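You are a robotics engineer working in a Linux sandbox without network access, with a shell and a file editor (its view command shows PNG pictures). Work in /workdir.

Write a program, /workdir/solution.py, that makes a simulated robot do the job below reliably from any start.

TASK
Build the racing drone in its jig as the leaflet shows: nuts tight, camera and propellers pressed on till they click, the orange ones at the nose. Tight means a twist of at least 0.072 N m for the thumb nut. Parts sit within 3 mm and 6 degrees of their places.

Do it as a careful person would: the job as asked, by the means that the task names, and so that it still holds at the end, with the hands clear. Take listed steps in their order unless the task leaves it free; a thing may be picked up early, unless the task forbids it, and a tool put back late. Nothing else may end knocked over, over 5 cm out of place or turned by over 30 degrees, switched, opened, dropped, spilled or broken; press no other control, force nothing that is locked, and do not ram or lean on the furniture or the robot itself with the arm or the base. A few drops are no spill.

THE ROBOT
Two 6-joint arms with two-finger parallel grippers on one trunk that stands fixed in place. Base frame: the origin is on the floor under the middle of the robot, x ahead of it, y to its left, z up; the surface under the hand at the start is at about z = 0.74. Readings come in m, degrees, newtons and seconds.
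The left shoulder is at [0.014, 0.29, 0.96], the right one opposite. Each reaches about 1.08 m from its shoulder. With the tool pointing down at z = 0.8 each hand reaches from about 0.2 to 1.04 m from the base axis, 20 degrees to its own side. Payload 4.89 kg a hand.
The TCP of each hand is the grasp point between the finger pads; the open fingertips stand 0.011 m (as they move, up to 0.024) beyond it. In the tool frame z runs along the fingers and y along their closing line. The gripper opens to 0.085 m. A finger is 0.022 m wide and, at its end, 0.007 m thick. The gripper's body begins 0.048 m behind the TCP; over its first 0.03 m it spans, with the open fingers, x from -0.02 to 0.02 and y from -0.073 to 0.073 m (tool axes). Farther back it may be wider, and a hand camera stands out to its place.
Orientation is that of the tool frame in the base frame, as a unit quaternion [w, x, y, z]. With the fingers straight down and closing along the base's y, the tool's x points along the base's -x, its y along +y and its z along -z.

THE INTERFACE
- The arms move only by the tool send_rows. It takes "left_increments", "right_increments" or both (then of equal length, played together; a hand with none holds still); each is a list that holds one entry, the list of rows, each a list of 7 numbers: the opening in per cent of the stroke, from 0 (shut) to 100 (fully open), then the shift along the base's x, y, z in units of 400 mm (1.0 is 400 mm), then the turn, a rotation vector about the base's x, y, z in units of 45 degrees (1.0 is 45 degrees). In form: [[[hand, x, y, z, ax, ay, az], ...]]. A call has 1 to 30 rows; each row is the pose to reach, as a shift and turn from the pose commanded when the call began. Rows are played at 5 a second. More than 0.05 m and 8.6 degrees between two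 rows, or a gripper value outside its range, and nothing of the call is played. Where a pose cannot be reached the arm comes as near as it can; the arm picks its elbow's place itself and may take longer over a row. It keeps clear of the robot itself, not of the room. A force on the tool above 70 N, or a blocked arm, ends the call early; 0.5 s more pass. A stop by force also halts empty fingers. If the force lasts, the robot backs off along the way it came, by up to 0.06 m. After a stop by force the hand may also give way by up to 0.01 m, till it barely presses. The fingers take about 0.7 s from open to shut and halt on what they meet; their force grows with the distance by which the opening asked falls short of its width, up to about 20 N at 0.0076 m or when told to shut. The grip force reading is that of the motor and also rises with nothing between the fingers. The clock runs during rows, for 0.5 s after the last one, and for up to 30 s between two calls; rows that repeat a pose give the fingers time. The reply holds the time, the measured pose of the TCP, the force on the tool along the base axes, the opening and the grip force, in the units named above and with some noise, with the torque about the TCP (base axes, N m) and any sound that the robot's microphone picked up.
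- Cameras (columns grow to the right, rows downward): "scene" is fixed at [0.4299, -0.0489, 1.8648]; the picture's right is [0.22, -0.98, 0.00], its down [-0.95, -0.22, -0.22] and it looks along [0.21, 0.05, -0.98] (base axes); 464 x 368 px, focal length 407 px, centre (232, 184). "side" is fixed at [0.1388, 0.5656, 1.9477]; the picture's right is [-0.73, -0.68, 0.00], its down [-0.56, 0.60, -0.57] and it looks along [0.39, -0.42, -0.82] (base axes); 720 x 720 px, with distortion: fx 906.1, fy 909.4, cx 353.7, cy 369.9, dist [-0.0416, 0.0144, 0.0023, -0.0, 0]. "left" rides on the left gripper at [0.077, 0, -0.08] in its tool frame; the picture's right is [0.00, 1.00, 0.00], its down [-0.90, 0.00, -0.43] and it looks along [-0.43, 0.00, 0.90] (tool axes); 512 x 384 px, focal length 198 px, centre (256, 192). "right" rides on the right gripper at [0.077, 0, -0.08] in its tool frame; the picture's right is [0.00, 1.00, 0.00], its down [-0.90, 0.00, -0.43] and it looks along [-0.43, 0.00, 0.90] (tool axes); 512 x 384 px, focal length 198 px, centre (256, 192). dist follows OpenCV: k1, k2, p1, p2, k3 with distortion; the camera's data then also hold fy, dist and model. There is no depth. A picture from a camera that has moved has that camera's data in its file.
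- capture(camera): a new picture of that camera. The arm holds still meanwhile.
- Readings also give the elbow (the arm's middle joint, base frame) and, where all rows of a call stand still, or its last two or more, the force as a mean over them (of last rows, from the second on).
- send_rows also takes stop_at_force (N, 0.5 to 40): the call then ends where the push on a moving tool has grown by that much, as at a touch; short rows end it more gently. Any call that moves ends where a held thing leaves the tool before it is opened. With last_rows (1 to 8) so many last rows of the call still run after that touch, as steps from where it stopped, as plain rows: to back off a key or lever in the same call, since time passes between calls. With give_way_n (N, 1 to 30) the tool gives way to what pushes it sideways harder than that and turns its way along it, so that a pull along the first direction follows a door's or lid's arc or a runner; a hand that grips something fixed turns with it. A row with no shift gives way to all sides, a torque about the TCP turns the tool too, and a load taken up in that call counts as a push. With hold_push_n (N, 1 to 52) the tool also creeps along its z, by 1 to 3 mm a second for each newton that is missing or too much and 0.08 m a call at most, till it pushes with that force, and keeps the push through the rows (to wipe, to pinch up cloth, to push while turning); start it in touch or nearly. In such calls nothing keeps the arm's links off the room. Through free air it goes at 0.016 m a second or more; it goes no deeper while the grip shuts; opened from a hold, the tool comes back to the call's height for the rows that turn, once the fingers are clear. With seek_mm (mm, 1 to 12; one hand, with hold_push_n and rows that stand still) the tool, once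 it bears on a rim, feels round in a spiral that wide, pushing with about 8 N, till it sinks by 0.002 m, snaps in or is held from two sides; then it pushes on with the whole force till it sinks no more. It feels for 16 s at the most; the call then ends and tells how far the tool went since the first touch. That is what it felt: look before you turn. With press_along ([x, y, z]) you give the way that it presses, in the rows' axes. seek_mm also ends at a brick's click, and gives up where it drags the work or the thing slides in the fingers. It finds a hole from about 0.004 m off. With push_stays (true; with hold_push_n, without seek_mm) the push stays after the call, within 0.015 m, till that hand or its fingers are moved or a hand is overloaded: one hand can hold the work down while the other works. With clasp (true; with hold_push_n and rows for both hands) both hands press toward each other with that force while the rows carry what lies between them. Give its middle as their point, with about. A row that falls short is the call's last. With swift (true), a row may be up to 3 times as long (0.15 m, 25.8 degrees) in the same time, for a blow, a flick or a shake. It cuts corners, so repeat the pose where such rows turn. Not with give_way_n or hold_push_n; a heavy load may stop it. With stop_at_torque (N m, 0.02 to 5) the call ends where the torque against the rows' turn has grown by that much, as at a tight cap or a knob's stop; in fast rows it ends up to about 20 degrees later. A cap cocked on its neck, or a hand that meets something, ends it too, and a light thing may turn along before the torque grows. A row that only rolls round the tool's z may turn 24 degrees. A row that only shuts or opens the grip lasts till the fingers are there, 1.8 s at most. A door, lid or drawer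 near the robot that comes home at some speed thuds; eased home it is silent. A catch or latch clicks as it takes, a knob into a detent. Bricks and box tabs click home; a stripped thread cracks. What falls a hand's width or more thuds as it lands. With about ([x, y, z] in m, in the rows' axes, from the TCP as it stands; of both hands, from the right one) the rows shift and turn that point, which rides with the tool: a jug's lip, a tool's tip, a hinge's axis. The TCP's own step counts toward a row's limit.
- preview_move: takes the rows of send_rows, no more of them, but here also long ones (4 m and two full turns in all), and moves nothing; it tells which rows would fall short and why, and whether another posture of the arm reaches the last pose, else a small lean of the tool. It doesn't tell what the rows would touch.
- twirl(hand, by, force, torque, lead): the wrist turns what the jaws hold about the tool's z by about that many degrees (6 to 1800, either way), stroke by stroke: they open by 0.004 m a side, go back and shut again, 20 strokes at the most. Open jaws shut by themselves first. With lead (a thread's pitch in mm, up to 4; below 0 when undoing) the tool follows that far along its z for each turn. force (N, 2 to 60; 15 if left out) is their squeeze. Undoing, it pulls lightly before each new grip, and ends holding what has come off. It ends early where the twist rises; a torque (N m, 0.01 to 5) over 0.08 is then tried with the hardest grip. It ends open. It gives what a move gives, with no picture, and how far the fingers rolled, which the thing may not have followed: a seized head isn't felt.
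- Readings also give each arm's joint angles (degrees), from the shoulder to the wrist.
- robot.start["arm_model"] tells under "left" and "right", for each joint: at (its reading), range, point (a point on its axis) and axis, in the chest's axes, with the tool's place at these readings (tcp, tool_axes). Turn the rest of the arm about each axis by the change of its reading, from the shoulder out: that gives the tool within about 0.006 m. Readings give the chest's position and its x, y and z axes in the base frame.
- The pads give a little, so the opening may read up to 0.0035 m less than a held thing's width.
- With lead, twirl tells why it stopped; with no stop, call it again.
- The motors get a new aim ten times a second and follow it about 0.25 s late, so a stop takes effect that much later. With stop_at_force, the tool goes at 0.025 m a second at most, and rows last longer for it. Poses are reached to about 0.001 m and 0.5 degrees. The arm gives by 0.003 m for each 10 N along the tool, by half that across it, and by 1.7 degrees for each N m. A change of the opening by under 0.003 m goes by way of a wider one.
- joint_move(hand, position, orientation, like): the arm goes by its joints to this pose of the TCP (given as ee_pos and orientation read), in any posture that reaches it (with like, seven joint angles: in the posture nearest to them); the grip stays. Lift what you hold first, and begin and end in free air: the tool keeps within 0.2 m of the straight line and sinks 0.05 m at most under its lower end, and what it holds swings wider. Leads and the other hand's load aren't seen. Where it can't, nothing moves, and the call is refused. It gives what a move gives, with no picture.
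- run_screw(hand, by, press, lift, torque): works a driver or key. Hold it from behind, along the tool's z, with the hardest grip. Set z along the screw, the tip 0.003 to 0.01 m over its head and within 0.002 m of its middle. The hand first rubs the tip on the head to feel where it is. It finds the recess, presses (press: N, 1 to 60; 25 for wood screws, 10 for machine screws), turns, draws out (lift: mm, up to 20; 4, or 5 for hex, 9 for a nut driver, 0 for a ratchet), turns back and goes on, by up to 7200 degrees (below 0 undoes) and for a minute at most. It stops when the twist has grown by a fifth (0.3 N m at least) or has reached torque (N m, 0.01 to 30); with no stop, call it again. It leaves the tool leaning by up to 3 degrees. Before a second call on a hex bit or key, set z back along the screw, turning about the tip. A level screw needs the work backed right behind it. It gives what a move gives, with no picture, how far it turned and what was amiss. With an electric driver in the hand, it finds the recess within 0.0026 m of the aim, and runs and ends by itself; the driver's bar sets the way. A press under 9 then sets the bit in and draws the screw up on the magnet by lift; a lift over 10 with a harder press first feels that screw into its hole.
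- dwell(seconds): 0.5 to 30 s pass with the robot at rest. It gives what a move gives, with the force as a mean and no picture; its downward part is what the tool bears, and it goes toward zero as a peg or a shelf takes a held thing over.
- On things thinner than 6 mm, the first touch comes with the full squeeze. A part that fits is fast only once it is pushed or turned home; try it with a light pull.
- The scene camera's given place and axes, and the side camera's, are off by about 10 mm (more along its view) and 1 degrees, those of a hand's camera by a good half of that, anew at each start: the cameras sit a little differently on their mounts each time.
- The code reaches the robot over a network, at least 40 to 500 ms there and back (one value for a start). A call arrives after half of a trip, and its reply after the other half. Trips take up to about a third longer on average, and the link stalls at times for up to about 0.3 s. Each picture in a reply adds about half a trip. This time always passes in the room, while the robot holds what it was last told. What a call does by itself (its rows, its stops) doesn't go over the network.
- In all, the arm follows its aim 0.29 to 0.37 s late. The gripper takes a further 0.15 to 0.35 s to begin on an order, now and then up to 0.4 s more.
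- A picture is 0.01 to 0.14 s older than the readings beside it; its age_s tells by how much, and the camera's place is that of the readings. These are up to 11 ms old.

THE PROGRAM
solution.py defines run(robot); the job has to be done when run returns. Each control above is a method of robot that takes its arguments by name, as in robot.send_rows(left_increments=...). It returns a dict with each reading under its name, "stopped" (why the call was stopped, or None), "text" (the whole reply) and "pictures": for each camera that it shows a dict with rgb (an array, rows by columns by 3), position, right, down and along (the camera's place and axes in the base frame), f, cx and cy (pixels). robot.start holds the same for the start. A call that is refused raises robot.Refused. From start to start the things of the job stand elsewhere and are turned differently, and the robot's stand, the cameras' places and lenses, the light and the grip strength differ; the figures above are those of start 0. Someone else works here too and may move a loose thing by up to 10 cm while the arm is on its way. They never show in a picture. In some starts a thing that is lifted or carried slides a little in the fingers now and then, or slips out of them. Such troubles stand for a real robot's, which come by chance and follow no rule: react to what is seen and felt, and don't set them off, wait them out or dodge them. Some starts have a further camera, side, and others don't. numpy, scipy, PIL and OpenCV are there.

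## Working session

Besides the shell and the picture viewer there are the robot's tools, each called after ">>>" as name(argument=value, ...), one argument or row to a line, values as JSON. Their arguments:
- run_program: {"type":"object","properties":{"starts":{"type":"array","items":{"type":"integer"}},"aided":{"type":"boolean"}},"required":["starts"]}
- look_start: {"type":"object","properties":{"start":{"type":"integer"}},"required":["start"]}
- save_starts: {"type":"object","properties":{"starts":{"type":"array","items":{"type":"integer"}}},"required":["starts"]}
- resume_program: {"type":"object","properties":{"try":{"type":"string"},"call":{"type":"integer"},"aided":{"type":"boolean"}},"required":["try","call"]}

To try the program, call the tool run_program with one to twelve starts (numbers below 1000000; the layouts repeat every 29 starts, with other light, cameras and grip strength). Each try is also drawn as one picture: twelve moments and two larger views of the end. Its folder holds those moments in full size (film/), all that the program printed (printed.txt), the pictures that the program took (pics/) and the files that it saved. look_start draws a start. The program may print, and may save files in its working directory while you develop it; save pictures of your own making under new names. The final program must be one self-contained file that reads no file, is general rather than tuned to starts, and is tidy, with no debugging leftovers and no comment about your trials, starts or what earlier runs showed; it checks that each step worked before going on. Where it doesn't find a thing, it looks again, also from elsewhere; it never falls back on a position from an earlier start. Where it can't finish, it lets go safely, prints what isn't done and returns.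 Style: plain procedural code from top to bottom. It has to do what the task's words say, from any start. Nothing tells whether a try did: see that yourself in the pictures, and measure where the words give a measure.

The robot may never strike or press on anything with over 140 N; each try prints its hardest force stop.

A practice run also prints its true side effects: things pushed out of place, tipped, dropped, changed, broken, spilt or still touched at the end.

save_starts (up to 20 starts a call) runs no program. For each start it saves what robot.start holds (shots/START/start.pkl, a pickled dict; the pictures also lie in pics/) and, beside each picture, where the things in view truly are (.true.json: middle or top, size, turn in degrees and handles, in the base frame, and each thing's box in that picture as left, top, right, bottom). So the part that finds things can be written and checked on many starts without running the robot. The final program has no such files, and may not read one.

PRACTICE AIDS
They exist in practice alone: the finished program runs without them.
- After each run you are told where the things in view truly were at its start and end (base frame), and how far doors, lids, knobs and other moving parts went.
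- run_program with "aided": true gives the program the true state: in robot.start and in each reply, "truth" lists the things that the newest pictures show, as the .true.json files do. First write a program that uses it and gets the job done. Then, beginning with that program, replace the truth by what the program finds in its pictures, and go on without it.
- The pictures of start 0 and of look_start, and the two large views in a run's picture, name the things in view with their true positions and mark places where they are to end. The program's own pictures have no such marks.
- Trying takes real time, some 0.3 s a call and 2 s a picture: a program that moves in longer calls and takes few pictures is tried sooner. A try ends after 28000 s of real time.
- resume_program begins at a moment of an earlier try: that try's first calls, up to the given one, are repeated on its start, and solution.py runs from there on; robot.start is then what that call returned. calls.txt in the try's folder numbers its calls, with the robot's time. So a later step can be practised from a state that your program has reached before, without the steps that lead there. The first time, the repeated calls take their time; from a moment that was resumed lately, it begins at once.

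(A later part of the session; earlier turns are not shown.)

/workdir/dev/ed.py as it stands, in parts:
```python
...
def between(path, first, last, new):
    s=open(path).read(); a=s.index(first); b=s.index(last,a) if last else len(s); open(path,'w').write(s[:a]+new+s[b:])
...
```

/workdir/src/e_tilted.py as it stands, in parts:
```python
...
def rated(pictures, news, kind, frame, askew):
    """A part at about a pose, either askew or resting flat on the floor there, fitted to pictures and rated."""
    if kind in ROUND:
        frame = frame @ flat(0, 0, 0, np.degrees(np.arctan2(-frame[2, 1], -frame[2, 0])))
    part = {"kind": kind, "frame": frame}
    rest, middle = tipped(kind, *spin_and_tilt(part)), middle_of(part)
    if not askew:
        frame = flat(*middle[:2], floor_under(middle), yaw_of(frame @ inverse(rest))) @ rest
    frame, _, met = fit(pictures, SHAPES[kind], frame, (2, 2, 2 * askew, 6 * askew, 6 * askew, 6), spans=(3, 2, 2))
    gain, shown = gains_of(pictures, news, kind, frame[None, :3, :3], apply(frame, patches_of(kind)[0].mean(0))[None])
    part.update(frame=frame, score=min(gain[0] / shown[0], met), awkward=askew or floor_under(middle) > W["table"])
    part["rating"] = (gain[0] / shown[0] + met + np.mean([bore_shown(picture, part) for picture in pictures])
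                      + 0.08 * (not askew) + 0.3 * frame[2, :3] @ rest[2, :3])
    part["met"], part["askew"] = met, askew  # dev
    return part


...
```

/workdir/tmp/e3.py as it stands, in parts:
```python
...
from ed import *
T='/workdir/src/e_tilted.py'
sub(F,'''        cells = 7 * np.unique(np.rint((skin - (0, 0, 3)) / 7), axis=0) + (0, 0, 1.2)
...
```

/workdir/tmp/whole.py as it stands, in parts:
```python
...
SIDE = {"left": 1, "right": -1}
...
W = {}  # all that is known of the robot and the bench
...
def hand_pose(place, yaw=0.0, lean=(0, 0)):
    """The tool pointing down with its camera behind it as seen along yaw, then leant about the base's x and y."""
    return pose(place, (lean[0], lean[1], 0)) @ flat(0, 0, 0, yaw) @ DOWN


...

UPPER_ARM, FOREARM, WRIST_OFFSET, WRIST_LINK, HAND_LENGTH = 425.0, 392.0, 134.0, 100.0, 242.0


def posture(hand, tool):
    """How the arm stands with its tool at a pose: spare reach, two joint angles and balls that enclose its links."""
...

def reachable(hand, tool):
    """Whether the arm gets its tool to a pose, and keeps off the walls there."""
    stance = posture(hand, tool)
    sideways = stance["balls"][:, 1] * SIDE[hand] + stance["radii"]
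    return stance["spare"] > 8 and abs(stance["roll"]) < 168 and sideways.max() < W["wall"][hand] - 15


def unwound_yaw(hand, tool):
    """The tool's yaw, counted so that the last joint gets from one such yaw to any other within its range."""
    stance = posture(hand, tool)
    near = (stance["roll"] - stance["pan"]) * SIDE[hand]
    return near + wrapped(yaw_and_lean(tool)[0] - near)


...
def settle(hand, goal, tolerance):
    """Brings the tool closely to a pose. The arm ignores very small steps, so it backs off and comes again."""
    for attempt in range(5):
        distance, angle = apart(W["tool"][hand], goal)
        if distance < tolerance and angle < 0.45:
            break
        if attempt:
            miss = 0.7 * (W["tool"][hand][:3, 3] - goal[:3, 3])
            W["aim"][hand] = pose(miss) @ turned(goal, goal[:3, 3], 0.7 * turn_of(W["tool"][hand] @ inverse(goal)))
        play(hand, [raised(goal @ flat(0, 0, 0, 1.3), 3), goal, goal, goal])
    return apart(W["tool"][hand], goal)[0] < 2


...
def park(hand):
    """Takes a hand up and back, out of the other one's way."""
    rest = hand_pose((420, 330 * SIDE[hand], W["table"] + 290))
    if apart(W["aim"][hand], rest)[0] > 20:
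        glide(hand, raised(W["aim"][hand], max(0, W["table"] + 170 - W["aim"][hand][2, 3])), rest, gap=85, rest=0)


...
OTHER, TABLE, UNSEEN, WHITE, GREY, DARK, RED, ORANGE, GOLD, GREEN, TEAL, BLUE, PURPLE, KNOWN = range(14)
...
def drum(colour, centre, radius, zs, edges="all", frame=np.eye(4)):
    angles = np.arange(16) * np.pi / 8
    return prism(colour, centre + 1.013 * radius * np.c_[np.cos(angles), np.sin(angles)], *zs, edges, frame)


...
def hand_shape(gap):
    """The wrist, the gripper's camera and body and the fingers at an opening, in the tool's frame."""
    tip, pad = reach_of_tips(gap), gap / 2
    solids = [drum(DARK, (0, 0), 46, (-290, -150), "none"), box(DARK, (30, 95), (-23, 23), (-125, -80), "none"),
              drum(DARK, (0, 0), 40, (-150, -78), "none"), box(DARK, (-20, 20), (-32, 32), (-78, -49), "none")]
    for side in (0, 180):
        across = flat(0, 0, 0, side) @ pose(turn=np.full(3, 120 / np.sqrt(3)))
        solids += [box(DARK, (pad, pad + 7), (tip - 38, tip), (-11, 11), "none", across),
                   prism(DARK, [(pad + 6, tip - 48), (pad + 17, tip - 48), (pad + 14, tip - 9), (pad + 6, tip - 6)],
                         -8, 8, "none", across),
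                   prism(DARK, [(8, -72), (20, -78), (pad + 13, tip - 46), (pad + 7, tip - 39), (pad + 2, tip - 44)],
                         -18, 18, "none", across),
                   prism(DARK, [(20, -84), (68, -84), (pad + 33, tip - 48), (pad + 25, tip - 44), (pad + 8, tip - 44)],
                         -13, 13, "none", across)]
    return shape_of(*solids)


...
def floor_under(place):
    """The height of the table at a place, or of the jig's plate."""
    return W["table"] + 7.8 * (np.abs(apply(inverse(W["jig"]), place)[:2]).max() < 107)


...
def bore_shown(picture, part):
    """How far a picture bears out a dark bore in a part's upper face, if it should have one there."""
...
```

```bash
cd /workdir; cat src/c_sight.py src/d_jig.py
```

```text
# ---------------------------------------------------------------- pictures

TABLE_RGB = np.array([112.0, 134.0, 154.0])
HUES = {RED: (-20, 12, 0.55, 35), ORANGE: (12, 35, 0.62, 70), GOLD: (35, 64, 0.55, 35), GREEN: (90, 168, 0.35, 25),
        TEAL: (168, 192, 0.6, 60), BLUE: (198, 230, 0.68, 55), PURPLE: (236, 300, 0.38, 30)}
GLARES = {GOLD: (35, 64, 0.22, 250), TEAL: (168, 195, 0.25, 140)}
CHANNELS = {WHITE: (0.8, 0, 0), GREY: (0.8, 0, 0), DARK: (1.2, 0, -1.7), RED: (1, -1, 0), ORANGE: (0.7, 0, -0.7),
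            GOLD: (0.35, 0.35, -1), GREEN: (-0.4, 1, -1.2), TEAL: (-0.9, 1.2, -0.4), BLUE: (-1.2, 0, 0.8),
            PURPLE: (0.6, -1.6, 0.6)}


def hue_saturation_value(rgb):
    hue, saturation, value = cv2.split(cv2.cvtColor(rgb.astype(np.float32), cv2.COLOR_RGB2HSV))
    return (hue + 40) % 360 - 40, saturation, value


def colours_of(rgb):
    """Sorts the pixels of a balanced picture by colour."""
    hue, saturation, value = hue_saturation_value(rgb)
    colours = np.full(hue.shape, OTHER, np.uint8)
    colours[saturation < 0.22] = GREY
    colours[(saturation < 0.22) & (value > 165)] = WHITE
    colours[(value < 55) | ((saturation < 0.3) & (value < 80))] = DARK
    colours[(hue > 188) & (hue < 228) & (saturation > 0.13 + 0.2 * np.clip(1.5 - value / 80, 0, 1))
            & (saturation < 0.6) & (value > 55)] = TABLE
    for colour, (first, last, least_saturation, least_value) in [*HUES.items(), *GLARES.items()]:
        colours[(hue >= first) & (hue < last) & (saturation > least_saturation) & (value > least_value)] = colour
    return colours


def picture_of(hand, shot):
    """A hand camera's shot with its colours balanced on the table's, and the fingers masked."""
    turn = Rotation.from_matrix(np.array([shot["right"], shot["down"], shot["along"]]).T).as_rotvec(degrees=True)
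    given, read = pose(1000 * np.array(shot["position"]), turn), W["tool"][hand] @ LENS
    W["offsets"][hand].append(np.r_[given[:3, 3] - read[:3, 3], turn_of(given @ inverse(read))])
    hue, saturation, value = hue_saturation_value(shot["rgb"])
    table = shot["rgb"][(hue > 180) & (hue < 235) & (saturation > 0.08) & (saturation < 0.55) & (value > 70)]
    if len(table) > 8000:
        W["tint"][hand] = np.percentile(table, 60, axis=0)
    rgb = (shot["rgb"] * TABLE_RGB / W["tint"][hand]).astype(np.float32)
    picture = {"hand": hand, "given": given, "rgb": rgb, "colours": colours_of(rgb), "f": shot["f"],
               "centre": np.array([shot["cx"], shot["cy"]]) - 0.5}
    fingers = hand_shape(W["gap"][hand])["solids"][3:]
    picture["colours"][covered(picture, fingers, tool_at(picture), 1 if hand in W["sighted"] else 16)] = UNSEEN
    return picture


def look(hand):
    return picture_of(hand, W["robot"].capture(camera=hand)["pictures"][hand])


def tool_at(picture):
    """Where the tool stood for a picture. The camera's data are finer than the readings but have a steady offset."""
    if picture.get("offsets") != len(W["offsets"][picture["hand"]]):
        offset = np.mean(W["offsets"][picture["hand"]], axis=0)
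        lens = pose(turn=-offset[3:]) @ picture["given"]
        lens[:3, 3] = picture["given"][:3, 3] - offset[:3]
        picture.update(tool=lens @ inverse(LENS), offsets=len(W["offsets"][picture["hand"]]))
    return picture["tool"]


def lens_at(picture):
    return tool_at(picture) @ LENS @ W["mount"][picture["hand"]]


def view_of(target, yaw, distance, pitch=0.0):
    """The tool pose whose camera has a target at a distance, in the free part of its picture."""
    tool = flat(0, 0, 0, yaw) @ pose(turn=(0, -pitch, 0)) @ DOWN
    return pose(target - apply(tool, LENS[:3, 3] + distance * np.array([-0.2, 0, 0.98]))) @ tool


def pixels_of(picture, points, lens=None):
    seen = apply(inverse(lens_at(picture) if lens is None else lens), points)
    return seen[..., :2] / np.maximum(seen[..., 2:], 5) * picture["f"] + picture["centre"]


def rays_of(picture, pixels):
    rays = np.insert((np.asarray(pixels) - picture["centre"]) / picture["f"], 2, 1, axis=-1)
    return unit(rays) @ lens_at(picture)[:3, :3].T


def point_at(picture, pixel, height):
    """The point at a height that shows at a pixel."""
    eye, ray = lens_at(picture)[:3, 3], rays_of(picture, pixel)
    return eye + ray * (height - eye[2]) / min(ray[2], -0.05)


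def colours_at(picture, pixels):
    rows, columns = picture["colours"].shape
    column, row = np.moveaxis(np.rint(pixels).astype(int), -1, 0)
    inside = (column >= 0) & (column < columns) & (row >= 0) & (row < rows)
    return np.where(inside, picture["colours"][row.clip(0, rows - 1), column.clip(0, columns - 1)], UNSEEN)


def covered(picture, solids, frame, margin):
    """The pixels that solids at a pose cover, with a margin."""
    mask = np.zeros(picture["colours"].shape, np.uint8)
    for solid in solids:
        corners = pixels_of(picture, apply(frame, solid["corners"])).clip(-5000, 5000)
        cv2.fillConvexPoly(mask, cv2.convexHull(np.rint(corners).astype(np.int32)), 1)
    return cv2.dilate(mask, np.ones((2 * margin + 1, 2 * margin + 1))) > 0


# ---------------------------------------------------------------- finding a shape in pictures

def votes_for(colour):
    """How each colour seen speaks for a place that should have a colour."""
    votes = np.full(13, -0.3, np.float32)
    votes[[TABLE, UNSEEN, OTHER]] = 0 if colour == GREY else -1, 0, 0.2
    akin = {DARK: [GREY], GREY: [WHITE, DARK, ORANGE], WHITE: [GREY], GREEN: [DARK, GREY, OTHER, BLUE],
            BLUE: [DARK], GOLD: [ORANGE], PURPLE: [DARK], RED: [DARK]}
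    votes[akin.get(colour, [])] = 0.8 if colour == GREEN else 0.5
    votes[colour] = 1
    return votes


def likeness(picture, shape, frame, spread=0.0):
    """How well a picture shows a shape at a pose, slid sideways by up to spread. Gives the score and that pose."""
    corners = apply(frame, shape["corners"])
    outline, eye, middle = pixels_of(picture, corners), lens_at(picture)[:3, 3], corners.mean(0)
    step = max(np.ptp(outline, axis=0).max() / 32, 0.8)
    slack = int(np.ceil(spread * picture["f"] / length(middle - eye) / step))
    axes = [np.arange(-4 - slack, np.ptp(side) // step + 5 + slack) * step + side.min() for side in outline.T]
    grid = np.stack(np.meshgrid(*axes), axis=-1)
    inner = grid[slack:grid.shape[0] - slack, slack:grid.shape[1] - slack]
    rays = rays_of(picture, inner.reshape(-1, 2)) @ frame[:3, :3]
    wanted = cast(shape, apply(inverse(frame), eye), rays)[1].reshape(inner.shape[:2])
    seen, body = colours_at(picture, grid), (wanted != OTHER).astype(np.uint8)
    rim = cv2.dilate(body, np.ones((9, 9))) > cv2.dilate(body, np.ones((5, 5)))
    present = [colour for colour in np.unique(wanted) if colour != OTHER]
    if not present:
        return -1.0, frame
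    main = max(present, key=lambda colour: (wanted == colour).sum())
    pairs = [(votes_for(colour)[seen], wanted == colour) for colour in present]
    pairs.append((votes_for(main).clip(0)[seen], rim * -(body.sum() / rim.sum())))
    scores = sum(cv2.matchTemplate(image.astype(np.float32), mask.astype(np.float32), cv2.TM_CCORR)
                 for image, mask in pairs)
    row, column = np.unravel_index(scores.argmax(), scores.shape)
    shifted = pixels_of(picture, middle) + step * (np.array([column, row]) - slack)
    return scores.max() / body.sum(), pose(point_at(picture, shifted, middle[2]) - middle) @ frame


def edges_of(picture, shape, frame, lens, span):
    """Seeks a shape's outline within span pixels. Gives its points, where they were found and the way across."""
    eye = apply(inverse(frame), lens[:3, 3])
    facing = np.einsum("nij,nj->ni", shape["marks"][:, 2:], eye - shape["marks"][:, 0]) > 0
    outline = facing[:, 0] != facing[:, 1]
    (points, along, first, second), colours = shape["marks"][outline].swapaxes(0, 1), shape["mark_colours"][outline]
    outside = points + 0.3 * unit(first + second)
    depth, behind = cast(shape, eye, unit(outside - eye))
    pixels, ahead, beside = (pixels_of(picture, apply(frame, at), lens) for at in (points, points + along, outside))
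    along = unit(ahead - pixels)
    across = along[:, ::-1] * (1, -1)
    across *= np.sign(((beside - pixels) * across).sum(1))[:, None]
    steps = np.arange(-span - 1, span + 1.01, 0.5)
    probes = (pixels[:, None, None] + steps[:, None, None] * across[:, None, None]
              + np.array([-1, 0, 1])[:, None] * along[:, None, None])
    rgb = np.stack([map_coordinates(picture["rgb"][..., k], [probes[..., 1], probes[..., 0]], order=1).mean(2)
                    for k in range(3)], axis=-1)
    profile = np.einsum("nsk,nk->ns", rgb, np.reshape([CHANNELS[colour] for colour in colours], (-1, 3)))
    fall = profile[:, :-2] - profile[:, 2:]
    fall, steps = (fall[:, :-2] + 2 * fall[:, 1:-1] + fall[:, 2:]) / 4, steps[2:-2]
    peak = (fall * np.exp(-0.5 * (steps / span) ** 2)).argmax(1)
    before, top, after = (fall[np.arange(len(peak)), np.clip(peak + k, 0, len(steps) - 1)] for k in (-1, 0, 1))
    offset = steps[peak] + np.clip(0.25 * (before - after) / np.minimum(before - 2 * top + after, -1e-6), -0.5, 0.5)
    found = pixels + offset[:, None] * across
    visible = (depth > length(points - eye) - 0.3) & (behind != colours)
    visible &= (colours_at(picture, found + across) != UNSEEN) & (colours_at(picture, pixels) != UNSEEN)
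    good = visible & (top > 6) & (peak > 0) & (peak < len(steps) - 1)
    return points[good], found[good], across[good], visible.sum()


def fit(pictures, shape, frame, freedom, axes=None, spans=(4, 2.5, 2, 2)):
    """Lays a shape's outline on the edges in pictures. Freedom tells how far it may shift along and turn about the
    axes and, with six more numbers, how far the camera may on its mount. Gives the pose, the change of the mount
    and the share of the outline that was met."""
    axes = pose(apply(frame, shape["corners"]).mean(0)) if axes is None else axes
    freedom = np.pad(np.array(freedom, float), (0, 12 - len(freedom)))
    free, change = np.eye(12)[freedom > 0] * freedom, np.zeros(12)
    lenses = [lens_at(picture) for picture in pictures]

    def poses(change):
        return axes @ pose(change[:3], change[3:6]) @ inverse(axes) @ frame, pose(change[6:9], change[9:])

    def misses(change):
        placed, mount = poses(change)
        return np.concatenate([((pixels_of(picture, apply(placed, points), lens @ mount) - found) * across).sum(1)
                               for picture, lens, (points, found, across, _) in zip(pictures, lenses, edges)])

    for span in spans:
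        placed, mount = poses(change)
        edges = [edges_of(picture, shape, placed, lens @ mount, span) for picture, lens in zip(pictures, lenses)]
        miss = misses(change)
        slopes = np.array([(misses(change + 1e-4 * way) - miss) / 1e-4 for way in free]).T
        so_far, step = change[freedom > 0] / freedom[freedom > 0], np.zeros(len(free))
        for scale in (3, 2, 1, 1, 1, 1):
            weights = 2 / (1 + ((miss + slopes @ step) / (scale * max(0.3, span / 8))) ** 2)
            step = -np.linalg.solve((slopes.T * weights) @ slopes + np.eye(len(free)),
                                    slopes.T @ (weights * miss) + so_far)
        change = change + step @ free
    met = (np.abs(miss + slopes @ step) < 0.8).sum() / max(sum(edge[3] for edge in edges), 8)
    return (*poses(change), met)


# ---------------------------------------------------------------- the jig and the cameras' mounts

def blobs_of(picture, mask, least, most):
    """The places on the table of a mask's patches whose area lies between two bounds, the largest first."""
    _, _, stats, centres = cv2.connectedComponentsWithStats(mask.astype(np.uint8))
    eye, found = lens_at(picture)[:3, 3], []
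    for size, centre in zip(stats[1:, cv2.CC_STAT_AREA], centres[1:]):
        place = point_at(picture, centre, W["table"] + 8)
        area = size * ((place - eye) @ lens_at(picture)[:3, 2] / picture["f"]) ** 2
        if size >= 4 and least < area < most and length(place - eye) < 650:
            found.append((area, place))
    return [place for _, place in sorted(found, key=lambda blob: -blob[0])]


def best_of(results):
    return max(results, key=lambda result: result[0], default=(-1.0, None))


def match(picture, shape, rests, near, spread, step=15):
    """The pose near a place in which a shape best matches a picture, and its score."""
    middle = (shape["corners"].min(0) + shape["corners"].max(0)) / 2
    frames = [flat(0, 0, W["table"], yaw) @ rest for rest, turn in rests for yaw in range(0, turn, step)]
    rough = [likeness(picture, shape, pose((near - apply(frame, middle)) * (1, 1, 0)) @ frame, spread)
             for frame in frames]
    rough.sort(key=lambda result: -result[0])
    return best_of(likeness(picture, shape, turned(frame, apply(frame, middle), (0, 0, yaw)), 8)
                   for _, frame in rough[:3] for yaw in (0, -step / 3, step / 3))


def spot_jig(picture):
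    """The jig's rough pose and its score: white plate, black base and orange socket."""
    dark = cv2.morphologyEx((picture["colours"] == DARK).astype(np.uint8), cv2.MORPH_CLOSE, np.ones((5, 5)))
    results = []
    for place in blobs_of(picture, dark, 2500, 20000):
        score, frame = match(picture, SHAPES["jig"], [(np.eye(4), 360)], place, 35)
        frame, _, met = fit([picture], SHAPES["jig"], frame, (20, 20, 10, 0, 0, 8), spans=(8, 6, 4, 3, 2))
        socket = covered(picture, SHAPES["jig"]["solids"][8:9], frame, 1)
        if (picture["colours"][socket] == ORANGE).sum() > 0.08 * socket.sum():
            results.append((score * met, frame))
    return best_of(results)


def find_jig():
    """Seeks the jig in the first pictures, then from other places, and parks both hands."""
    first = W["robot"].start["pictures"]
    score, W["jig"] = best_of(spot_jig(picture_of(hand, first[hand])) for hand in HANDS if hand in first)
    for hand in HANDS:
        park(hand)
    for x, y in ((600, 100), (750, 0), (600, 300), (450, 0)):
        for hand in HANDS:
            if score < 0.3:
                glide(hand, hand_pose((x, y * SIDE[hand], 1050)))
                score, W["jig"] = spot_jig(look(hand))
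                park(hand)
    return score >= 0.3


def fit_mount(hand, pictures):
    """Fits the jig and a camera's mount to views of the jig. Tells whether they agree."""
    score, frame = best_of(spot_jig(picture) for picture in pictures[:1])
    frame = frame if score > 0.3 else W["jig"]
    for spans, height in (((16, 12, 8, 6, 4, 3), 10), ((3, 2, 2, 2), 0)):
        frame, mount, met = fit(pictures, SHAPES["jig"], frame, (10, 10, height, 0, 0, 3, 8, 8, 10, 1, 1, 1),
                                spans=spans)
        W["mount"][hand] = W["mount"][hand] @ mount
        if not W["sighted"] and abs(frame[2, 3] - W["table"]) > 2.5:
            W["table"] = frame[2, 3]
        frame[2, 3] = W["table"]
    if met > 0.8:
        W["jig"] = frame
        W["sighted"].add(hand)
    return met > 0.8


def sight_in(hand):
    """Finds how a hand's camera sits on its mount, from views of the jig all round. Gives the pictures."""
    for farther in (0, 40):
        pictures, W["mount"][hand] = [], np.eye(4)
        for yaw, distance, pitch in ((0, 260, 8), (110, 190, 0), (60, 210, 22), (0, 190, 28), (-40, 170, 8),
                                     (-70, 230, 18), (-140, 190, 0)):
            tool = view_of(apply(W["jig"], (0, 0, 15)), yaw * SIDE[hand], distance + farther, pitch)
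            if reachable(hand, tool):
                glide(hand, tool)
                pictures.append(look(hand))
        if len(pictures) > 3 and fit_mount(hand, pictures):
            return pictures
    return []


def survey(hand):
    """Pictures of a hand's half of the bench."""
    pictures = []
    for x, y, yaw, pitch in ((170, 320, -110, 14), (90, 190, 0, 12), (-40, 310, 0, 0), (-220, 220, 0, 0)):
        glide(hand, hand_pose(apply(W["jig"], (x, y * SIDE[hand], 250)), yaw * SIDE[hand], (0, -pitch)))
        pictures.append(look(hand))
    return pictures
```

```bash
cd /workdir; cat src/e_stock.py; cat dev/sol.py; ls runs | tail -40; nproc
```

```text
# ---------------------------------------------------------------- what lies on the bench

LOOKS = {  # how many there are, the colours to seek and their area, and the range of the yaws that look different
    "top plate": (1, [(DARK,), (DARK, GREY)], 2000, 9000, 180),
    "arm": (4, [(DARK,), (DARK, GREY)], 700, 5000, 360),
    "speed controller": (1, [(BLUE,)], 400, 2600, 360),
    "camera": (1, [(RED,)], 120, 1200, 360),
    "orange propeller": (2, [(ORANGE,)], 500, 2600, 180),
    "teal propeller": (2, [(TEAL,)], 500, 2600, 180),
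    "standoff": (4, [(PURPLE,)], 35, 700, 1),
    "nut": (4, [(GOLD,)], 25, 420, 1),
    "flight controller": (1, [(GREEN, WHITE, GREY, DARK, OTHER)], 700, 2600, 360),
}
FALLEN = {  # how a part may lie after a fall: its spin about its axis, its tilt, and the range of the yaws again
    "arm": [(90, 90, 360), (-90, 90, 360)],
    "speed controller": [(0, 180, 360)],
    "flight controller": [(0, 180, 180)],
    "camera": [(0, 90, 360), (90, 90, 360), (-90, 90, 360), (0, 180, 360)],
    "standoff": [(0, 90, 180)],
    "nut": [(0, 90, 180)],
    **dict.fromkeys(PROPELLERS, [(90, 90, 360), (0, 180, 180)]),
}
ROUND = ("standoff", "nut")
BORES = {"standoff": (0, 29.6), "nut": (0, 9.4), **dict.fromkeys(PROPELLERS, (180, 0))}  # the tilt at which it shows
SURE = 0.55
CELL, MAP_CORNER, MAP_SIZE = 4, np.array([150, -900]), np.array([1200, 1800])
CELLS = np.moveaxis(np.mgrid[:MAP_SIZE[0]:CELL, :MAP_SIZE[1]:CELL], 0, -1) + MAP_CORNER + CELL / 2


def known_things():
    return [{"kind": "jig", "frame": W["jig"]}] + W["built"] + W["loose"]


def corners_of(part):
    return apply(part["frame"], SHAPES[part["kind"]]["corners"])


def middle_of(part):
    return (corners_of(part).min(0) + corners_of(part).max(0)) / 2


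@lru_cache(None)
def tipped(kind, spin, tilt):
    """The pose of a part on the floor with its middle over the origin, spun about its axis and tilted about y."""
    frame = pose(turn=(0, tilt, 0)) @ flat(0, 0, 0, spin)
    corners = apply(frame, SHAPES[kind]["corners"])
    return pose(-np.r_[(corners.min(0) + corners.max(0))[:2] / 2, corners[:, 2].min()]) @ frame


def spin_and_tilt(part):
    """The way of lying that a part is nearest to."""
    ways = [(0, 0), *(way[:2] for way in FALLEN.get(part["kind"], []))]
    return max(ways, key=lambda way: tipped(part["kind"], *way)[2, :3] @ part["frame"][2, :3])


def is_upright(part):
    return spin_and_tilt(part)[1] == 0


def rests_of(kind):
    """The ways a part may lie, with their ranges of yaw. Only standoffs topple unless something has been dropped."""
    fallen = FALLEN.get(kind, []) if W["dropped"] or kind == "standoff" else []
    return [(tipped(kind, spin, tilt), turn) for spin, tilt, turn in [(0, 0, LOOKS[kind][4]), *fallen]]


def floor_under(place):
    """The height of the table at a place, or of the jig's plate."""
    return W["table"] + 7.8 * (np.abs(apply(inverse(W["jig"]), place)[:2]).max() < 107)


def disc(size):
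    return cv2.getStructuringElement(cv2.MORPH_ELLIPSE, (size // 2 * 2 + 1,) * 2)


def broad(mask, width):
    """The cells of a map's mask that belong to patches at least so wide."""
    return cv2.morphologyEx(mask.astype(np.uint8), cv2.MORPH_OPEN, disc(width // CELL)) > 0


def silhouettes(picture, things, margin):
    mask = np.zeros(picture["colours"].shape, bool)
    for thing in things:
        mask |= covered(picture, SHAPES[thing["kind"]]["solids"], thing["frame"], margin)
    return mask


def plan_of(picture):
    """A picture's colours laid out on the table's map, with the known things marked."""
    colours = np.where(silhouettes(picture, known_things(), 2), KNOWN, picture["colours"])
    return colours_at({"colours": colours}, pixels_of(picture, np.insert(CELLS, 2, W["table"], axis=-1)))


def cell_of(place):
    return tuple(((place[:2] - MAP_CORNER).clip(0, MAP_SIZE - 1) // CELL).astype(int))


def share_shown(picture, part):
    return (colours_at(picture, pixels_of(picture, corners_of(part))) != UNSEEN).mean()


def in_clear_view(picture, part):
    """Whether a picture looks steeply down on most of a part."""
    sight = middle_of(part) - lens_at(picture)[:3, 3]
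    return share_shown(picture, part) > 0.8 and length(sight[:2]) < -0.8 * sight[2]


def measure(pictures, part, spans=(6, 4, 3, 2)):
    """Refines the pose of a part that rests on the table or on another thing, and rates it."""
    shape, middle = SHAPES[part["kind"]], middle_of(part)
    views = [picture for picture in pictures if share_shown(picture, part) > 0.6]
    views = sorted(views, key=lambda picture: length(lens_at(picture)[:3, 3] - middle))[:3] or pictures
    yaw = 0 if part["kind"] in ROUND and is_upright(part) else 10
    part["frame"] = fit(views, shape, part["frame"], (8, 8, 6 * (len(views) > 1), 0, 0, yaw), spans=spans)[0]
    height = corners_of(part)[:, 2].min() - floor_under(middle_of(part))
    part["raw"] = height  # dev
    if height < (1.7 if part["kind"] == "standoff" else 3.5):
        part["frame"] = fit(views, shape, raised(part["frame"], -height), (8, 8, 0, 0, 0, yaw), spans=(3, 2, 2))[0]
    part["score"] = np.mean(sorted(likeness(picture, shape, part["frame"])[0] for picture in views)[-2:])
    return part


def bore_shown(picture, part):
    """How far a picture bears out a dark bore in a part's upper face, if it should have one there."""
    tilt, height = BORES.get(part["kind"], (None, None))
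    if tilt != spin_and_tilt(part)[1]:
        return 0.0
    rings = [pixels_of(picture, apply(part["frame"], np.insert(radius * AROUND, 2, height, axis=1)))
             for radius in (0.7, 4.5)]
    bore, rim = (map_coordinates(picture["rgb"].max(2), ring.T[::-1], order=1) for ring in rings)
    return np.clip(0.75 - bore.min() / (np.median(rim) + 1), -0.3, 0.3)


def credit(picture, part):
    """How well a picture bears out the way a part is thought to lie: by its colours, its outline and its bore."""
    shape = SHAPES[part["kind"]]
    frame, _, met = fit([picture], shape, part["frame"], (2, 2, 0, 0, 0, 3), spans=(2, 2))
    return likeness(picture, shape, frame)[0] + met + bore_shown(picture, {**part, "frame": frame})


def take_stock(pictures):
    """Brings the list of loose parts up to date with new pictures."""
    for picture in pictures:
        W["loose"] = [part for part in W["loose"] if part.get("awkward") or not in_clear_view(picture, part)
                      or likeness(picture, SHAPES[part["kind"]], part["frame"], 4)[0] > 0.15]
    for picture in pictures:
        picture["backdrop"] = broad(~np.isin(plan_of(picture), (TABLE, KNOWN)), 70)
    for kind, (count, seeds, least, most, _) in LOOKS.items():
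        count -= len(of_kind(W["built"], kind))
        for seed, picture in product(seeds, pictures):
            if not count or (GREY in seed and len(of_kind(W["loose"], kind)) >= count):
                break
            sharing = [thing for thing in known_things() if np.isin(seed, SHAPES[thing["kind"]]["colours"]).any()]
            mask = np.isin(picture["colours"], seed) & ~silhouettes(picture, sharing, 3)
            for place in blobs_of(picture, mask, least, most):
                if not picture["backdrop"][cell_of(place)]:
                    consider(pictures, kind, readings(picture, kind, place, most ** 0.5 / 2.5))
        ranked = sorted(of_kind(W["loose"], kind), key=lambda part: -part["score"])
        W["loose"] = without(W["loose"], *(part for part in ranked[count:] if part["score"] < SURE or not count))


def readings(picture, kind, place, spread):
    """The poses of a part, on the table or on the jig's plate, that would explain a patch seen at a place."""
    frames = []
    for (rest, turn), floor in product(rests_of(kind), {floor_under(place + (20 * x, 20 * y, 0)) for x, y in CORNERS}):
        near = point_at(picture, pixels_of(picture, place), floor + 8)
        score, frame = match(picture, SHAPES[kind], [(raised(rest, floor - W["table"]), turn)], near, spread)
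        if score > 0.25 and floor_under(middle_of({"kind": kind, "frame": frame})) == floor:
            frames.append(frame)
    return [frame for frame in frames if stands_out(picture, kind, frame)]


def stands_out(picture, kind, frame):
    """Whether a match has a colour of its own, or the table or known things all round it."""
    solids = SHAPES[kind]["solids"]
    ring = covered(picture, solids, frame, 6) & ~covered(picture, solids, frame, 3)
    ring &= ~silhouettes(picture, known_things(), 2) & (picture["colours"] != UNSEEN)
    return solids[0]["colour"] in (RED, TEAL, PURPLE) or (picture["colours"][ring] != TABLE).sum() <= 0.25 * ring.sum()


def consider(pictures, kind, frames):
    """Lists the best of some matches of one patch, if it bears measuring and beats what is listed at that place."""
    if frames:
        part = max((measure(pictures, {"kind": kind, "frame": frame}) for frame in frames),
                   key=lambda part: part["score"])
        rivals = [other for other in of_kind(W["loose"], kind) if length(middle_of(other) - middle_of(part)) < 14]
        if part["score"] > max([0.27] + [other["score"] for other in rivals]):
            W["loose"] = without(W["loose"], *rivals) + [part]


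def of_kind(things, kind):
    return [thing for thing in things if thing["kind"] == kind]


def without(things, *others):
    return [thing for thing in things if not any(thing is other for other in others)]


def map_bench(pictures):
    """Maps the heights of all that is no part: low clutter, the tray, the leaning leaflets and the walls."""
    plans = np.array([plan_of(picture) for picture in pictures])
    _, patches, stats, _ = cv2.connectedComponentsWithStats((plans == TABLE).any(0).astype(np.uint8))
    W["bare"] = bare = patches == 1 + stats[1:, cv2.CC_STAT_AREA].argmax()
    taken = ~bare & ((~np.isin(plans, (KNOWN, UNSEEN))).sum(0) >= (plans == KNOWN).sum(0))
    tall, depth = broad(taken & ~broad((plans == RED).any(0), 50), 90), np.zeros(bare.shape)
    for row in range(np.argmax(bare.sum(1) > 100) + 10, len(depth)):
        depth[row] = (depth[row - 1] + CELL) * (tall[max(row - 10, 0):row + 10].any(0) & taken[row])
    heights = np.maximum(12 * broad(taken, 8), 35 * (broad(taken, 70) & (depth == 0)))
    heights = np.maximum(heights, cv2.dilate(np.minimum(1.8 * depth, 300), disc(3)))
    W["bench"] = np.kron(heights, np.ones((CELL, CELL))).astype(np.float32)
    for hand in HANDS:
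        W["wall"][hand] = np.percentile((bare * CELLS[..., 1] * SIDE[hand]).max(1)[bare.any(1)], 85)
"""dev: loads the sources as one module and replays logs"""
import sys,glob,pickle,os,types,time
sys.path.insert(0,'/workdir/dev')
_src=''.join(open(f).read() for f in sorted(glob.glob('/workdir/src/[a-w]_*.py')))
open('/workdir/tmp/whole.py','w').write(_src)
exec(compile(_src,'/workdir/tmp/whole.py','exec'))
from mont import mont
def tag(t): pass
np.set_printoptions(suppress=True,linewidth=190,precision=2)
def load(run): return pickle.load(open(glob.glob(f'/workdir/runs/{run}*/log.pkl')[0],'rb'))
def replay(run,fresh=True,starts=True,hook=None):
    L=load(run); P=[]; t=None; n=0
    for name,kw,rep in L:
        if name=='start':
            if fresh: begin(types.SimpleNamespace(start=rep))
            else: note(rep)
            if hook: hook()
            if starts and fresh:
                for h in HANDS:
                    if h in rep['pictures']: p=picture_of(h,rep['pictures'][h]); p.update(tag='start',n=0,truth=rep.get('truth'),gap=W['gap'][h]); P.append(p)
            continue
        if name=='tag': t=rep; continue
        n+=1
        if name=='capture':
            if kw['camera'] in HANDS:
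                p=picture_of(kw['camera'],rep['pictures'][kw['camera']]); p.update(tag=t,n=n,truth=rep.get('truth'),gap=W['gap'][kw['camera']]); P.append(p); t=None
        elif 'left_ee_pos' in rep: note(rep)
    return P
def old005():
    import logs
    begin(types.SimpleNamespace(start=pickle.load(open('/workdir/shots/0/start.pkl','rb'))))
    st=W['reply']; P=[]; mount0()
    for h in HANDS: picture_of(h,st['pictures'][h])
    for s in logs.snaps('005_start0'):
        note(s['at']); p=picture_of(s['hand'],s); p['tag']=s['tag']; p['gap']=W['gap'][s['hand']]; P.append(p)
    return P
def mount0():
    W['sighted']=set(HANDS)
    W['mount']['left']=pose((0.021,-3.513,9.685),(-0.594,-0.637,0.068)); W['mount']['right']=pose((0.096,5.373,2.088),(-0.172,-0.145,-0.023))
PAL=np.array([(255,0,255),(112,134,154),(60,0,0),(255,255,255),(150,150,150),(0,0,0),(255,0,0),(255,130,0),(255,230,0),(0,160,0),(0,220,220),(0,60,255),(140,40,200)],np.uint8)
def bgr(p): return np.ascontiguousarray(p['rgb'].clip(0,255).astype(np.uint8)[:,:,::-1])
def labels(p): return np.ascontiguousarray(PAL[p['colours']][:,:,::-1])
def overlay(p,items,size=400,pad=12,whole=False,img=None):
    """items: (shape,frame)"""
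    im=bgr(p) if img is None else img
    if whole: lo,hi=np.array([0,0]),np.array([512,384])
    else:
        c=np.vstack([pixels_of(p,apply(f,s['corners'])) for s,f in items]); m=(c.min(0)+c.max(0))/2; r=min(np.ptp(c,axis=0).max()/2+pad,256)
        lo,hi=np.rint(m-r).astype(int),np.rint(m+r).astype(int)
    sc=size/(hi-lo)[0]
    M=np.array([[sc,0,(0.5-lo[0])*sc-0.5],[0,sc,(0.5-lo[1])*sc-0.5]])
    im=cv2.warpAffine(im,M,(size,int(round((hi-lo)[1]*sc))),flags=cv2.INTER_CUBIC)
    for s,f in items:
        pts,found,ac,_=edges_of(p,s,f,lens_at(p),2)
        for q in found: cv2.circle(im,tuple(np.rint(M@np.r_[q,1]).astype(int).tolist()),1,(0,0,255),-1)
        for q in pixels_of(p,apply(f,pts)): cv2.circle(im,tuple(np.rint(M@np.r_[q,1]).astype(int).tolist()),1,(0,255,0),-1)
    return im
def xyz(f): return np.r_[f[:3,3],yaw_of(f)]
S10=[0,1,3,4,9,10,14,19,23,27]
def load(run): return pickle.load(open(glob.glob(f'/workdir/runs/{run}/log.pkl')[0],'rb'))
def startup(run):
    P=replay(run)
    i0=[i for i,p in enumerate(P) if p['tag']=='cal']; i1=[i for i,p in enumerate(P) if p['tag']=='survey']
    sc,W['jig']=best_of(spot_jig(p) for p in P[:i0[0]+1]); pics=[]
    for h,a,b in zip(HANDS,i0,i1):
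        assert fit_mount(h,P[a:b]); pics=P[b:b+3]+pics+P[a:b]
    return pics
def benchpic(scale=0.5):
    im=np.zeros((*MAP_SIZE,3),np.uint8); im[np.kron(W['bare'],np.ones((CELL,CELL)))>0]=(120,90,60)
    b=W['bench']; im[b>0]=np.stack([np.minimum(b+60,255)]*3,-1)[b>0]
    for t in known_things():
        for so in SHAPES[t['kind']]['solids']:
            c=(apply(t['frame'],so['corners'])[:,:2]-MAP_CORNER)[:,::-1]
            cv2.fillConvexPoly(im,cv2.convexHull(np.rint(c).astype(np.int32)),PAL[so['colour']][::-1].tolist())
    for h in HANDS: y=int(W['wall'][h]*SIDE[h]-MAP_CORNER[1]); cv2.line(im,(y,0),(y,1199),(0,0,255),2)
    return cv2.resize(im[::-1,::-1],None,fx=scale,fy=scale,interpolation=cv2.INTER_AREA)
import json
NAMES={'motor arm':'arm','push-on propeller':'propeller','thumb nut':'nut'}
def truth(s): return json.load(open(glob.glob(f'/workdir/shots/{s%29}/pics/*scene*.true.json')[0]))['things']
def compare(s):
    o=[]
    for t in truth(s):
        k=NAMES.get(t['name'],t['name']); c=1000*np.array(t['centre'])
        d=[middle_of(p)-c for p in W['loose'] if p['kind'].endswith(k)]
        d=min(d,key=length) if d else np.full(3,999.)
        if length(d)>(3 if k not in('arm','speed controller') else 7): o.append((k,c,d.round(1)))
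    return o
def resume_at(run, ck):
    L=load(run); begin(types.SimpleNamespace(start=L[0][2]))
    W.update(pickle.load(open(f'/workdir/runs/{ck}.pkl','rb'))); W['bench']=np.kron(W['bench'],np.ones((4,4))).astype(np.float32)
    return replay(run,fresh=False)

def load(run):
    d=f'/workdir/runs/{run}' if not run.startswith('/') else run
    if os.path.exists(d+'/log.pkl'): return pickle.load(open(d+'/log.pkl','rb'))
    L=[]; f=open(d+'/log.pk2','rb')
    while True:
        try: e=pickle.load(f)
        except EOFError: return L
        if isinstance(e[2],dict):
            for p in e[2].get('pictures',{}).values(): p['rgb']=cv2.imdecode(np.frombuffer(p['rgb'],np.uint8),1)
        L.append(e)
020_start5
020_start6
020_start7
020_start8
021_start3
021_start9
022_start14
022_start4
023_start125
023_start126
023_start149
023_start150
023_start151
023_start152
023_start153
023_start156
023_start157
023_start158
023_start161
023_start163
024_start0
024_start1
024_start2
024_start3
024_start4
024_start5
024_start6
024_start7
024_start8
024_start9
025_start0
025_start1
025_start2
025_start3
025_start4
025_start5
025_start6
025_start7
025_start8
025_start9
2
```

```bash
cd /workdir; cp -r src tmp/src_025; for r in 013 014 019 023; do grep -h -B0 "LOST" runs/${r}_*/out.txt | wc -l; done; for f in runs/0{13,14,19,23}_*/out.txt; do awk -v f=$f '/^MOVE/{m=$2" "$3" "$4" "$5} /LOST|NOT SEATED/{print f, m, $1, $4, $5}' $f; done | cut -c1-120; grep -h "settled" runs/023_*/out.txt | sed 's/.*err \[//; s/\].*//' | python3 -c "
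import sys,numpy as np
a=np.array([[float(x) for x in l.split()] for l in sys.stdin]); d=np.linalg.norm(a,axis=1); print(len(d), np.percentile(d,[50,90,99,100]))"; cat dev/rec.sh
```

```text
3
1
3
21
runs/013_start15/out.txt arm left final 13 NOT  
runs/013_start16/out.txt teal propeller right final #502 LOST: err
runs/013_start17/out.txt camera left final 15 NOT  
runs/013_start2/out.txt camera left final 12 NOT  
runs/013_start6/out.txt teal propeller right final #633 LOST: err
runs/014_start26/out.txt speed controller left final #135 LOST: err
runs/019_start125/out.txt standoff right final 20 #293 LOST: err
runs/019_start126/out.txt nut right final 13 #391 LOST: err
runs/019_start126/out.txt nut right final 10 NOT  
runs/023_start149/out.txt arm left final 6 #131 LOST: err
runs/023_start149/out.txt top plate right final #302 LOST: err
runs/023_start150/out.txt standoff left final 10 #189 LOST: err
runs/023_start150/out.txt top plate right final #313 LOST: err
runs/023_start157/out.txt speed controller left final #179 LOST: err
runs/023_start157/out.txt top plate right final #364 LOST: err
runs/023_start157/out.txt top plate right final #394 LOST: err
runs/023_start161/out.txt top plate right final #282 LOST: err
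runs/023_start161/out.txt teal propeller right final #612 LOST: err
runs/023_start163/out.txt arm left final 14 #136 LOST: err
runs/023_start163/out.txt standoff right final 12 #250 LOST: err
224 [0.55072631 0.88546589 1.61856409 1.9368273 ]
#!/bin/bash
# rec.sh RUN [n] : the recovery part of a log
sed -n '/FORCED\|LOST/,$p' runs/$1/out.txt | grep -E "FORCED|track|MOVE|failed|RESULT|LANDED|NOT|no room|Error|shut|LOST" | sed -E 's/\[ */[/g; s/ +/ /g; s/err \[[^]]*\] //; s/ T \[[^]]*\]//; s/ tool .*//; s/([0-9]{2})\.[0-9]*( |\])/\1\2/g' | cut -c1-150 | head -${2:-100}
```

```bash
cd /workdir; cat > tmp/e1.py <<'EOF'
import sys; sys.path.insert(0,'/workdir/dev'); from ed import *
T='/workdir/src/e_tilted.py'
sub(T,'''    part.update(frame=frame, score=min(gain[0] / shown[0], met), awkward=askew or floor_under(middle) > W["table"])
    part["rating"] = (gain[0] / shown[0] + met + np.mean([bore_shown(picture, part) for picture in pictures])
''','''    share = gain[0] / shown[0]
    part.update(frame=frame, score=min(2 * share, met), awkward=askew or floor_under(middle) > W["table"])
    part["rating"] = (share + met + np.mean([bore_shown(picture, part) for picture in pictures])
''')
sub(A,'''        if distance < tolerance and angle < 0.45:
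            break''','''        if (distance < tolerance and angle < 0.45) or distance > 15 or angle > 5:
            break''')
between(A,'def reachable(','def unwound_yaw','''def reachable(hand, tool):
    """Whether the arm gets its tool to a pose, and keeps off the walls and the other, parked arm there."""
    stance = posture(hand, tool)
    ahead, outward = stance["balls"][:, 0], stance["balls"][:, 1] * SIDE[hand]
    from_wall = W["wall"][hand] - (outward + stance["radii"]).max()
    from_other = np.hypot((ahead - PARKED[0] + 20).clip(0), outward + PARKED[1]).min()
    return stance["spare"] > 8 and abs(stance["roll"]) < 168 and from_wall > 15 and from_other > 190


''')
sub(A,'''134.0, 100.0, 242.0
''','''134.0, 100.0, 242.0
PARKED = (420, 330)  # how far ahead and to its side an idle hand waits
''')
sub(A,'hand_pose((420, 330 * SIDE[hand], W["table"] + 290))','hand_pose((PARKED[0], PARKED[1] * SIDE[hand], W["table"] + 290))')
sub(B,'drum(DARK, (0, 0), 46, (-290, -150), "none")','drum(DARK, (0, 0), 58, (-290, -150), "none")')
sub(B,'drum(DARK, (0, 0), 40, (-150, -78), "none")','drum(DARK, (0, 0), 56, (-150, -78), "none")')
EOF
python3 tmp/e1.py; grep -n "025_start6" -r tmp/*.py | head; dev/rec.sh 025_start6 40
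```

```text
FORCED travel arm [36 11 113 ] 75
 #75 t=127 r=3 LOST: F [-0.1 -0.1 0.3] gap 22.1
 track 86 arm 3 [73 -14 8. ] -> [45 12 32] (90, 90) tilt 92 score 0.50 met 0.50 True True
MOVE arm left aside 39 [588 45 795 -14] [90 90]
 #94 t=172 r=2 shut: F [0.2 -0.4 0.5] gap 34.2
MOVE arm left final 10 [458 72 740 137] [0 0]
 #109 t=197 r=2 shut: F [0.5 0.2 0.6] gap 15.7
RESULT 0t arm True 124
MOVE arm left final 6 [745 192 740 71] [0 0]
 #133 t=240 r=1 shut: F [-0.4 0.4 0.8] gap 15.8
FORCED hover arm 138
 #138 t=247 r=2 NOT ON: F [0.7 0.9 0.8] gap 22.0
 #138 t=247 r=2 LOST: F [0.7 0.9 0.8] gap 22.0
 track 148 arm 3 [70 74 8. ] -> [54 53 59] (0, 0) tilt 22 score 0.60 met 0.67 True True
MOVE arm left aside 6 [619 21 825 45 ] [0 0]
 #152 t=273 r=2 shut: F [0.6 0. 0.4] gap 16.0
MOVE arm left final 5 [377 -168 740 60 ] [0 0]
 #168 t=299 r=2 shut: F [-0.2 0. 0.3] gap 15.7
 #171 t=303 r=2 LOST: F [-0.6 -1.5 1.2] gap 0.2 stopped in row 8 (left hand): the held thing left the tool; the commanded pose is now the measured one
 track 182 arm 3 [-208 -94 8. ] -> [-228 -144 17 ] (0, 0) tilt 0 score 0.74 met 0.79 False False
MOVE arm right final 3 [364 -197 740 74] [0 0]
 #191 t=341 r=2 shut: F [0. -0.7 -0.1] gap 16.1
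RESULT 1h arm True 200
MOVE arm left final 11 [682 264 740 92] [0 0]
 #208 t=375 r=1 shut: F [0. -0.5 0. ] gap 16.0
FORCED travel arm [-45 -16 114 ] 212
 #212 t=382 r=3 LOST: F [0.3 0.2 0.3] gap 22.1
 track 222 arm 3 [-102 -6.36 8. ] -> [-91 1.58 24 ] (0, 0) tilt 0 score 0.30 met 0.30 False True
MOVE arm left aside 4 [591 58 747 -151 ] [0 0]
 #230 t=427 r=2 shut: F [-0.7 0. 0.4] gap 15.8
MOVE arm right final 4 [482 -63 740 -150 ] [0 0]
 #246 t=454 r=1 shut: F [0.5 0. 0.4] gap 16.0
RESULT 2t arm True 256
MOVE standoff right aside 80 [429 1.62 745 -3.69] [0 90]
 #266 t=486 r=2 grip failed: F [-0.8 -0.7 0.6] gap 21 stopped in row 4 (right hand): FORCE
 track 274 standoff 3 [-166 -19 5.82] -> [-166 -19 5.82] (0, 90) tilt 90 score 0.84 met 0.90 False False
MOVE standoff left aside 116 [435 1.53 745 -4.05] [0 90]
 #286 t=525 r=1 grip failed: F [-1.1 -0.1 1.3] gap 21 stopped in row 4 (left hand): FORCE
 track 295 standoff 3 [-166 -19 5.82] -> [-166 -19 5.82] (0, 90) tilt 90 score 0.89 met 0.90 False False
MOVE standoff left aside 151 [435 1.24 745 -3.34] [0 90]
```

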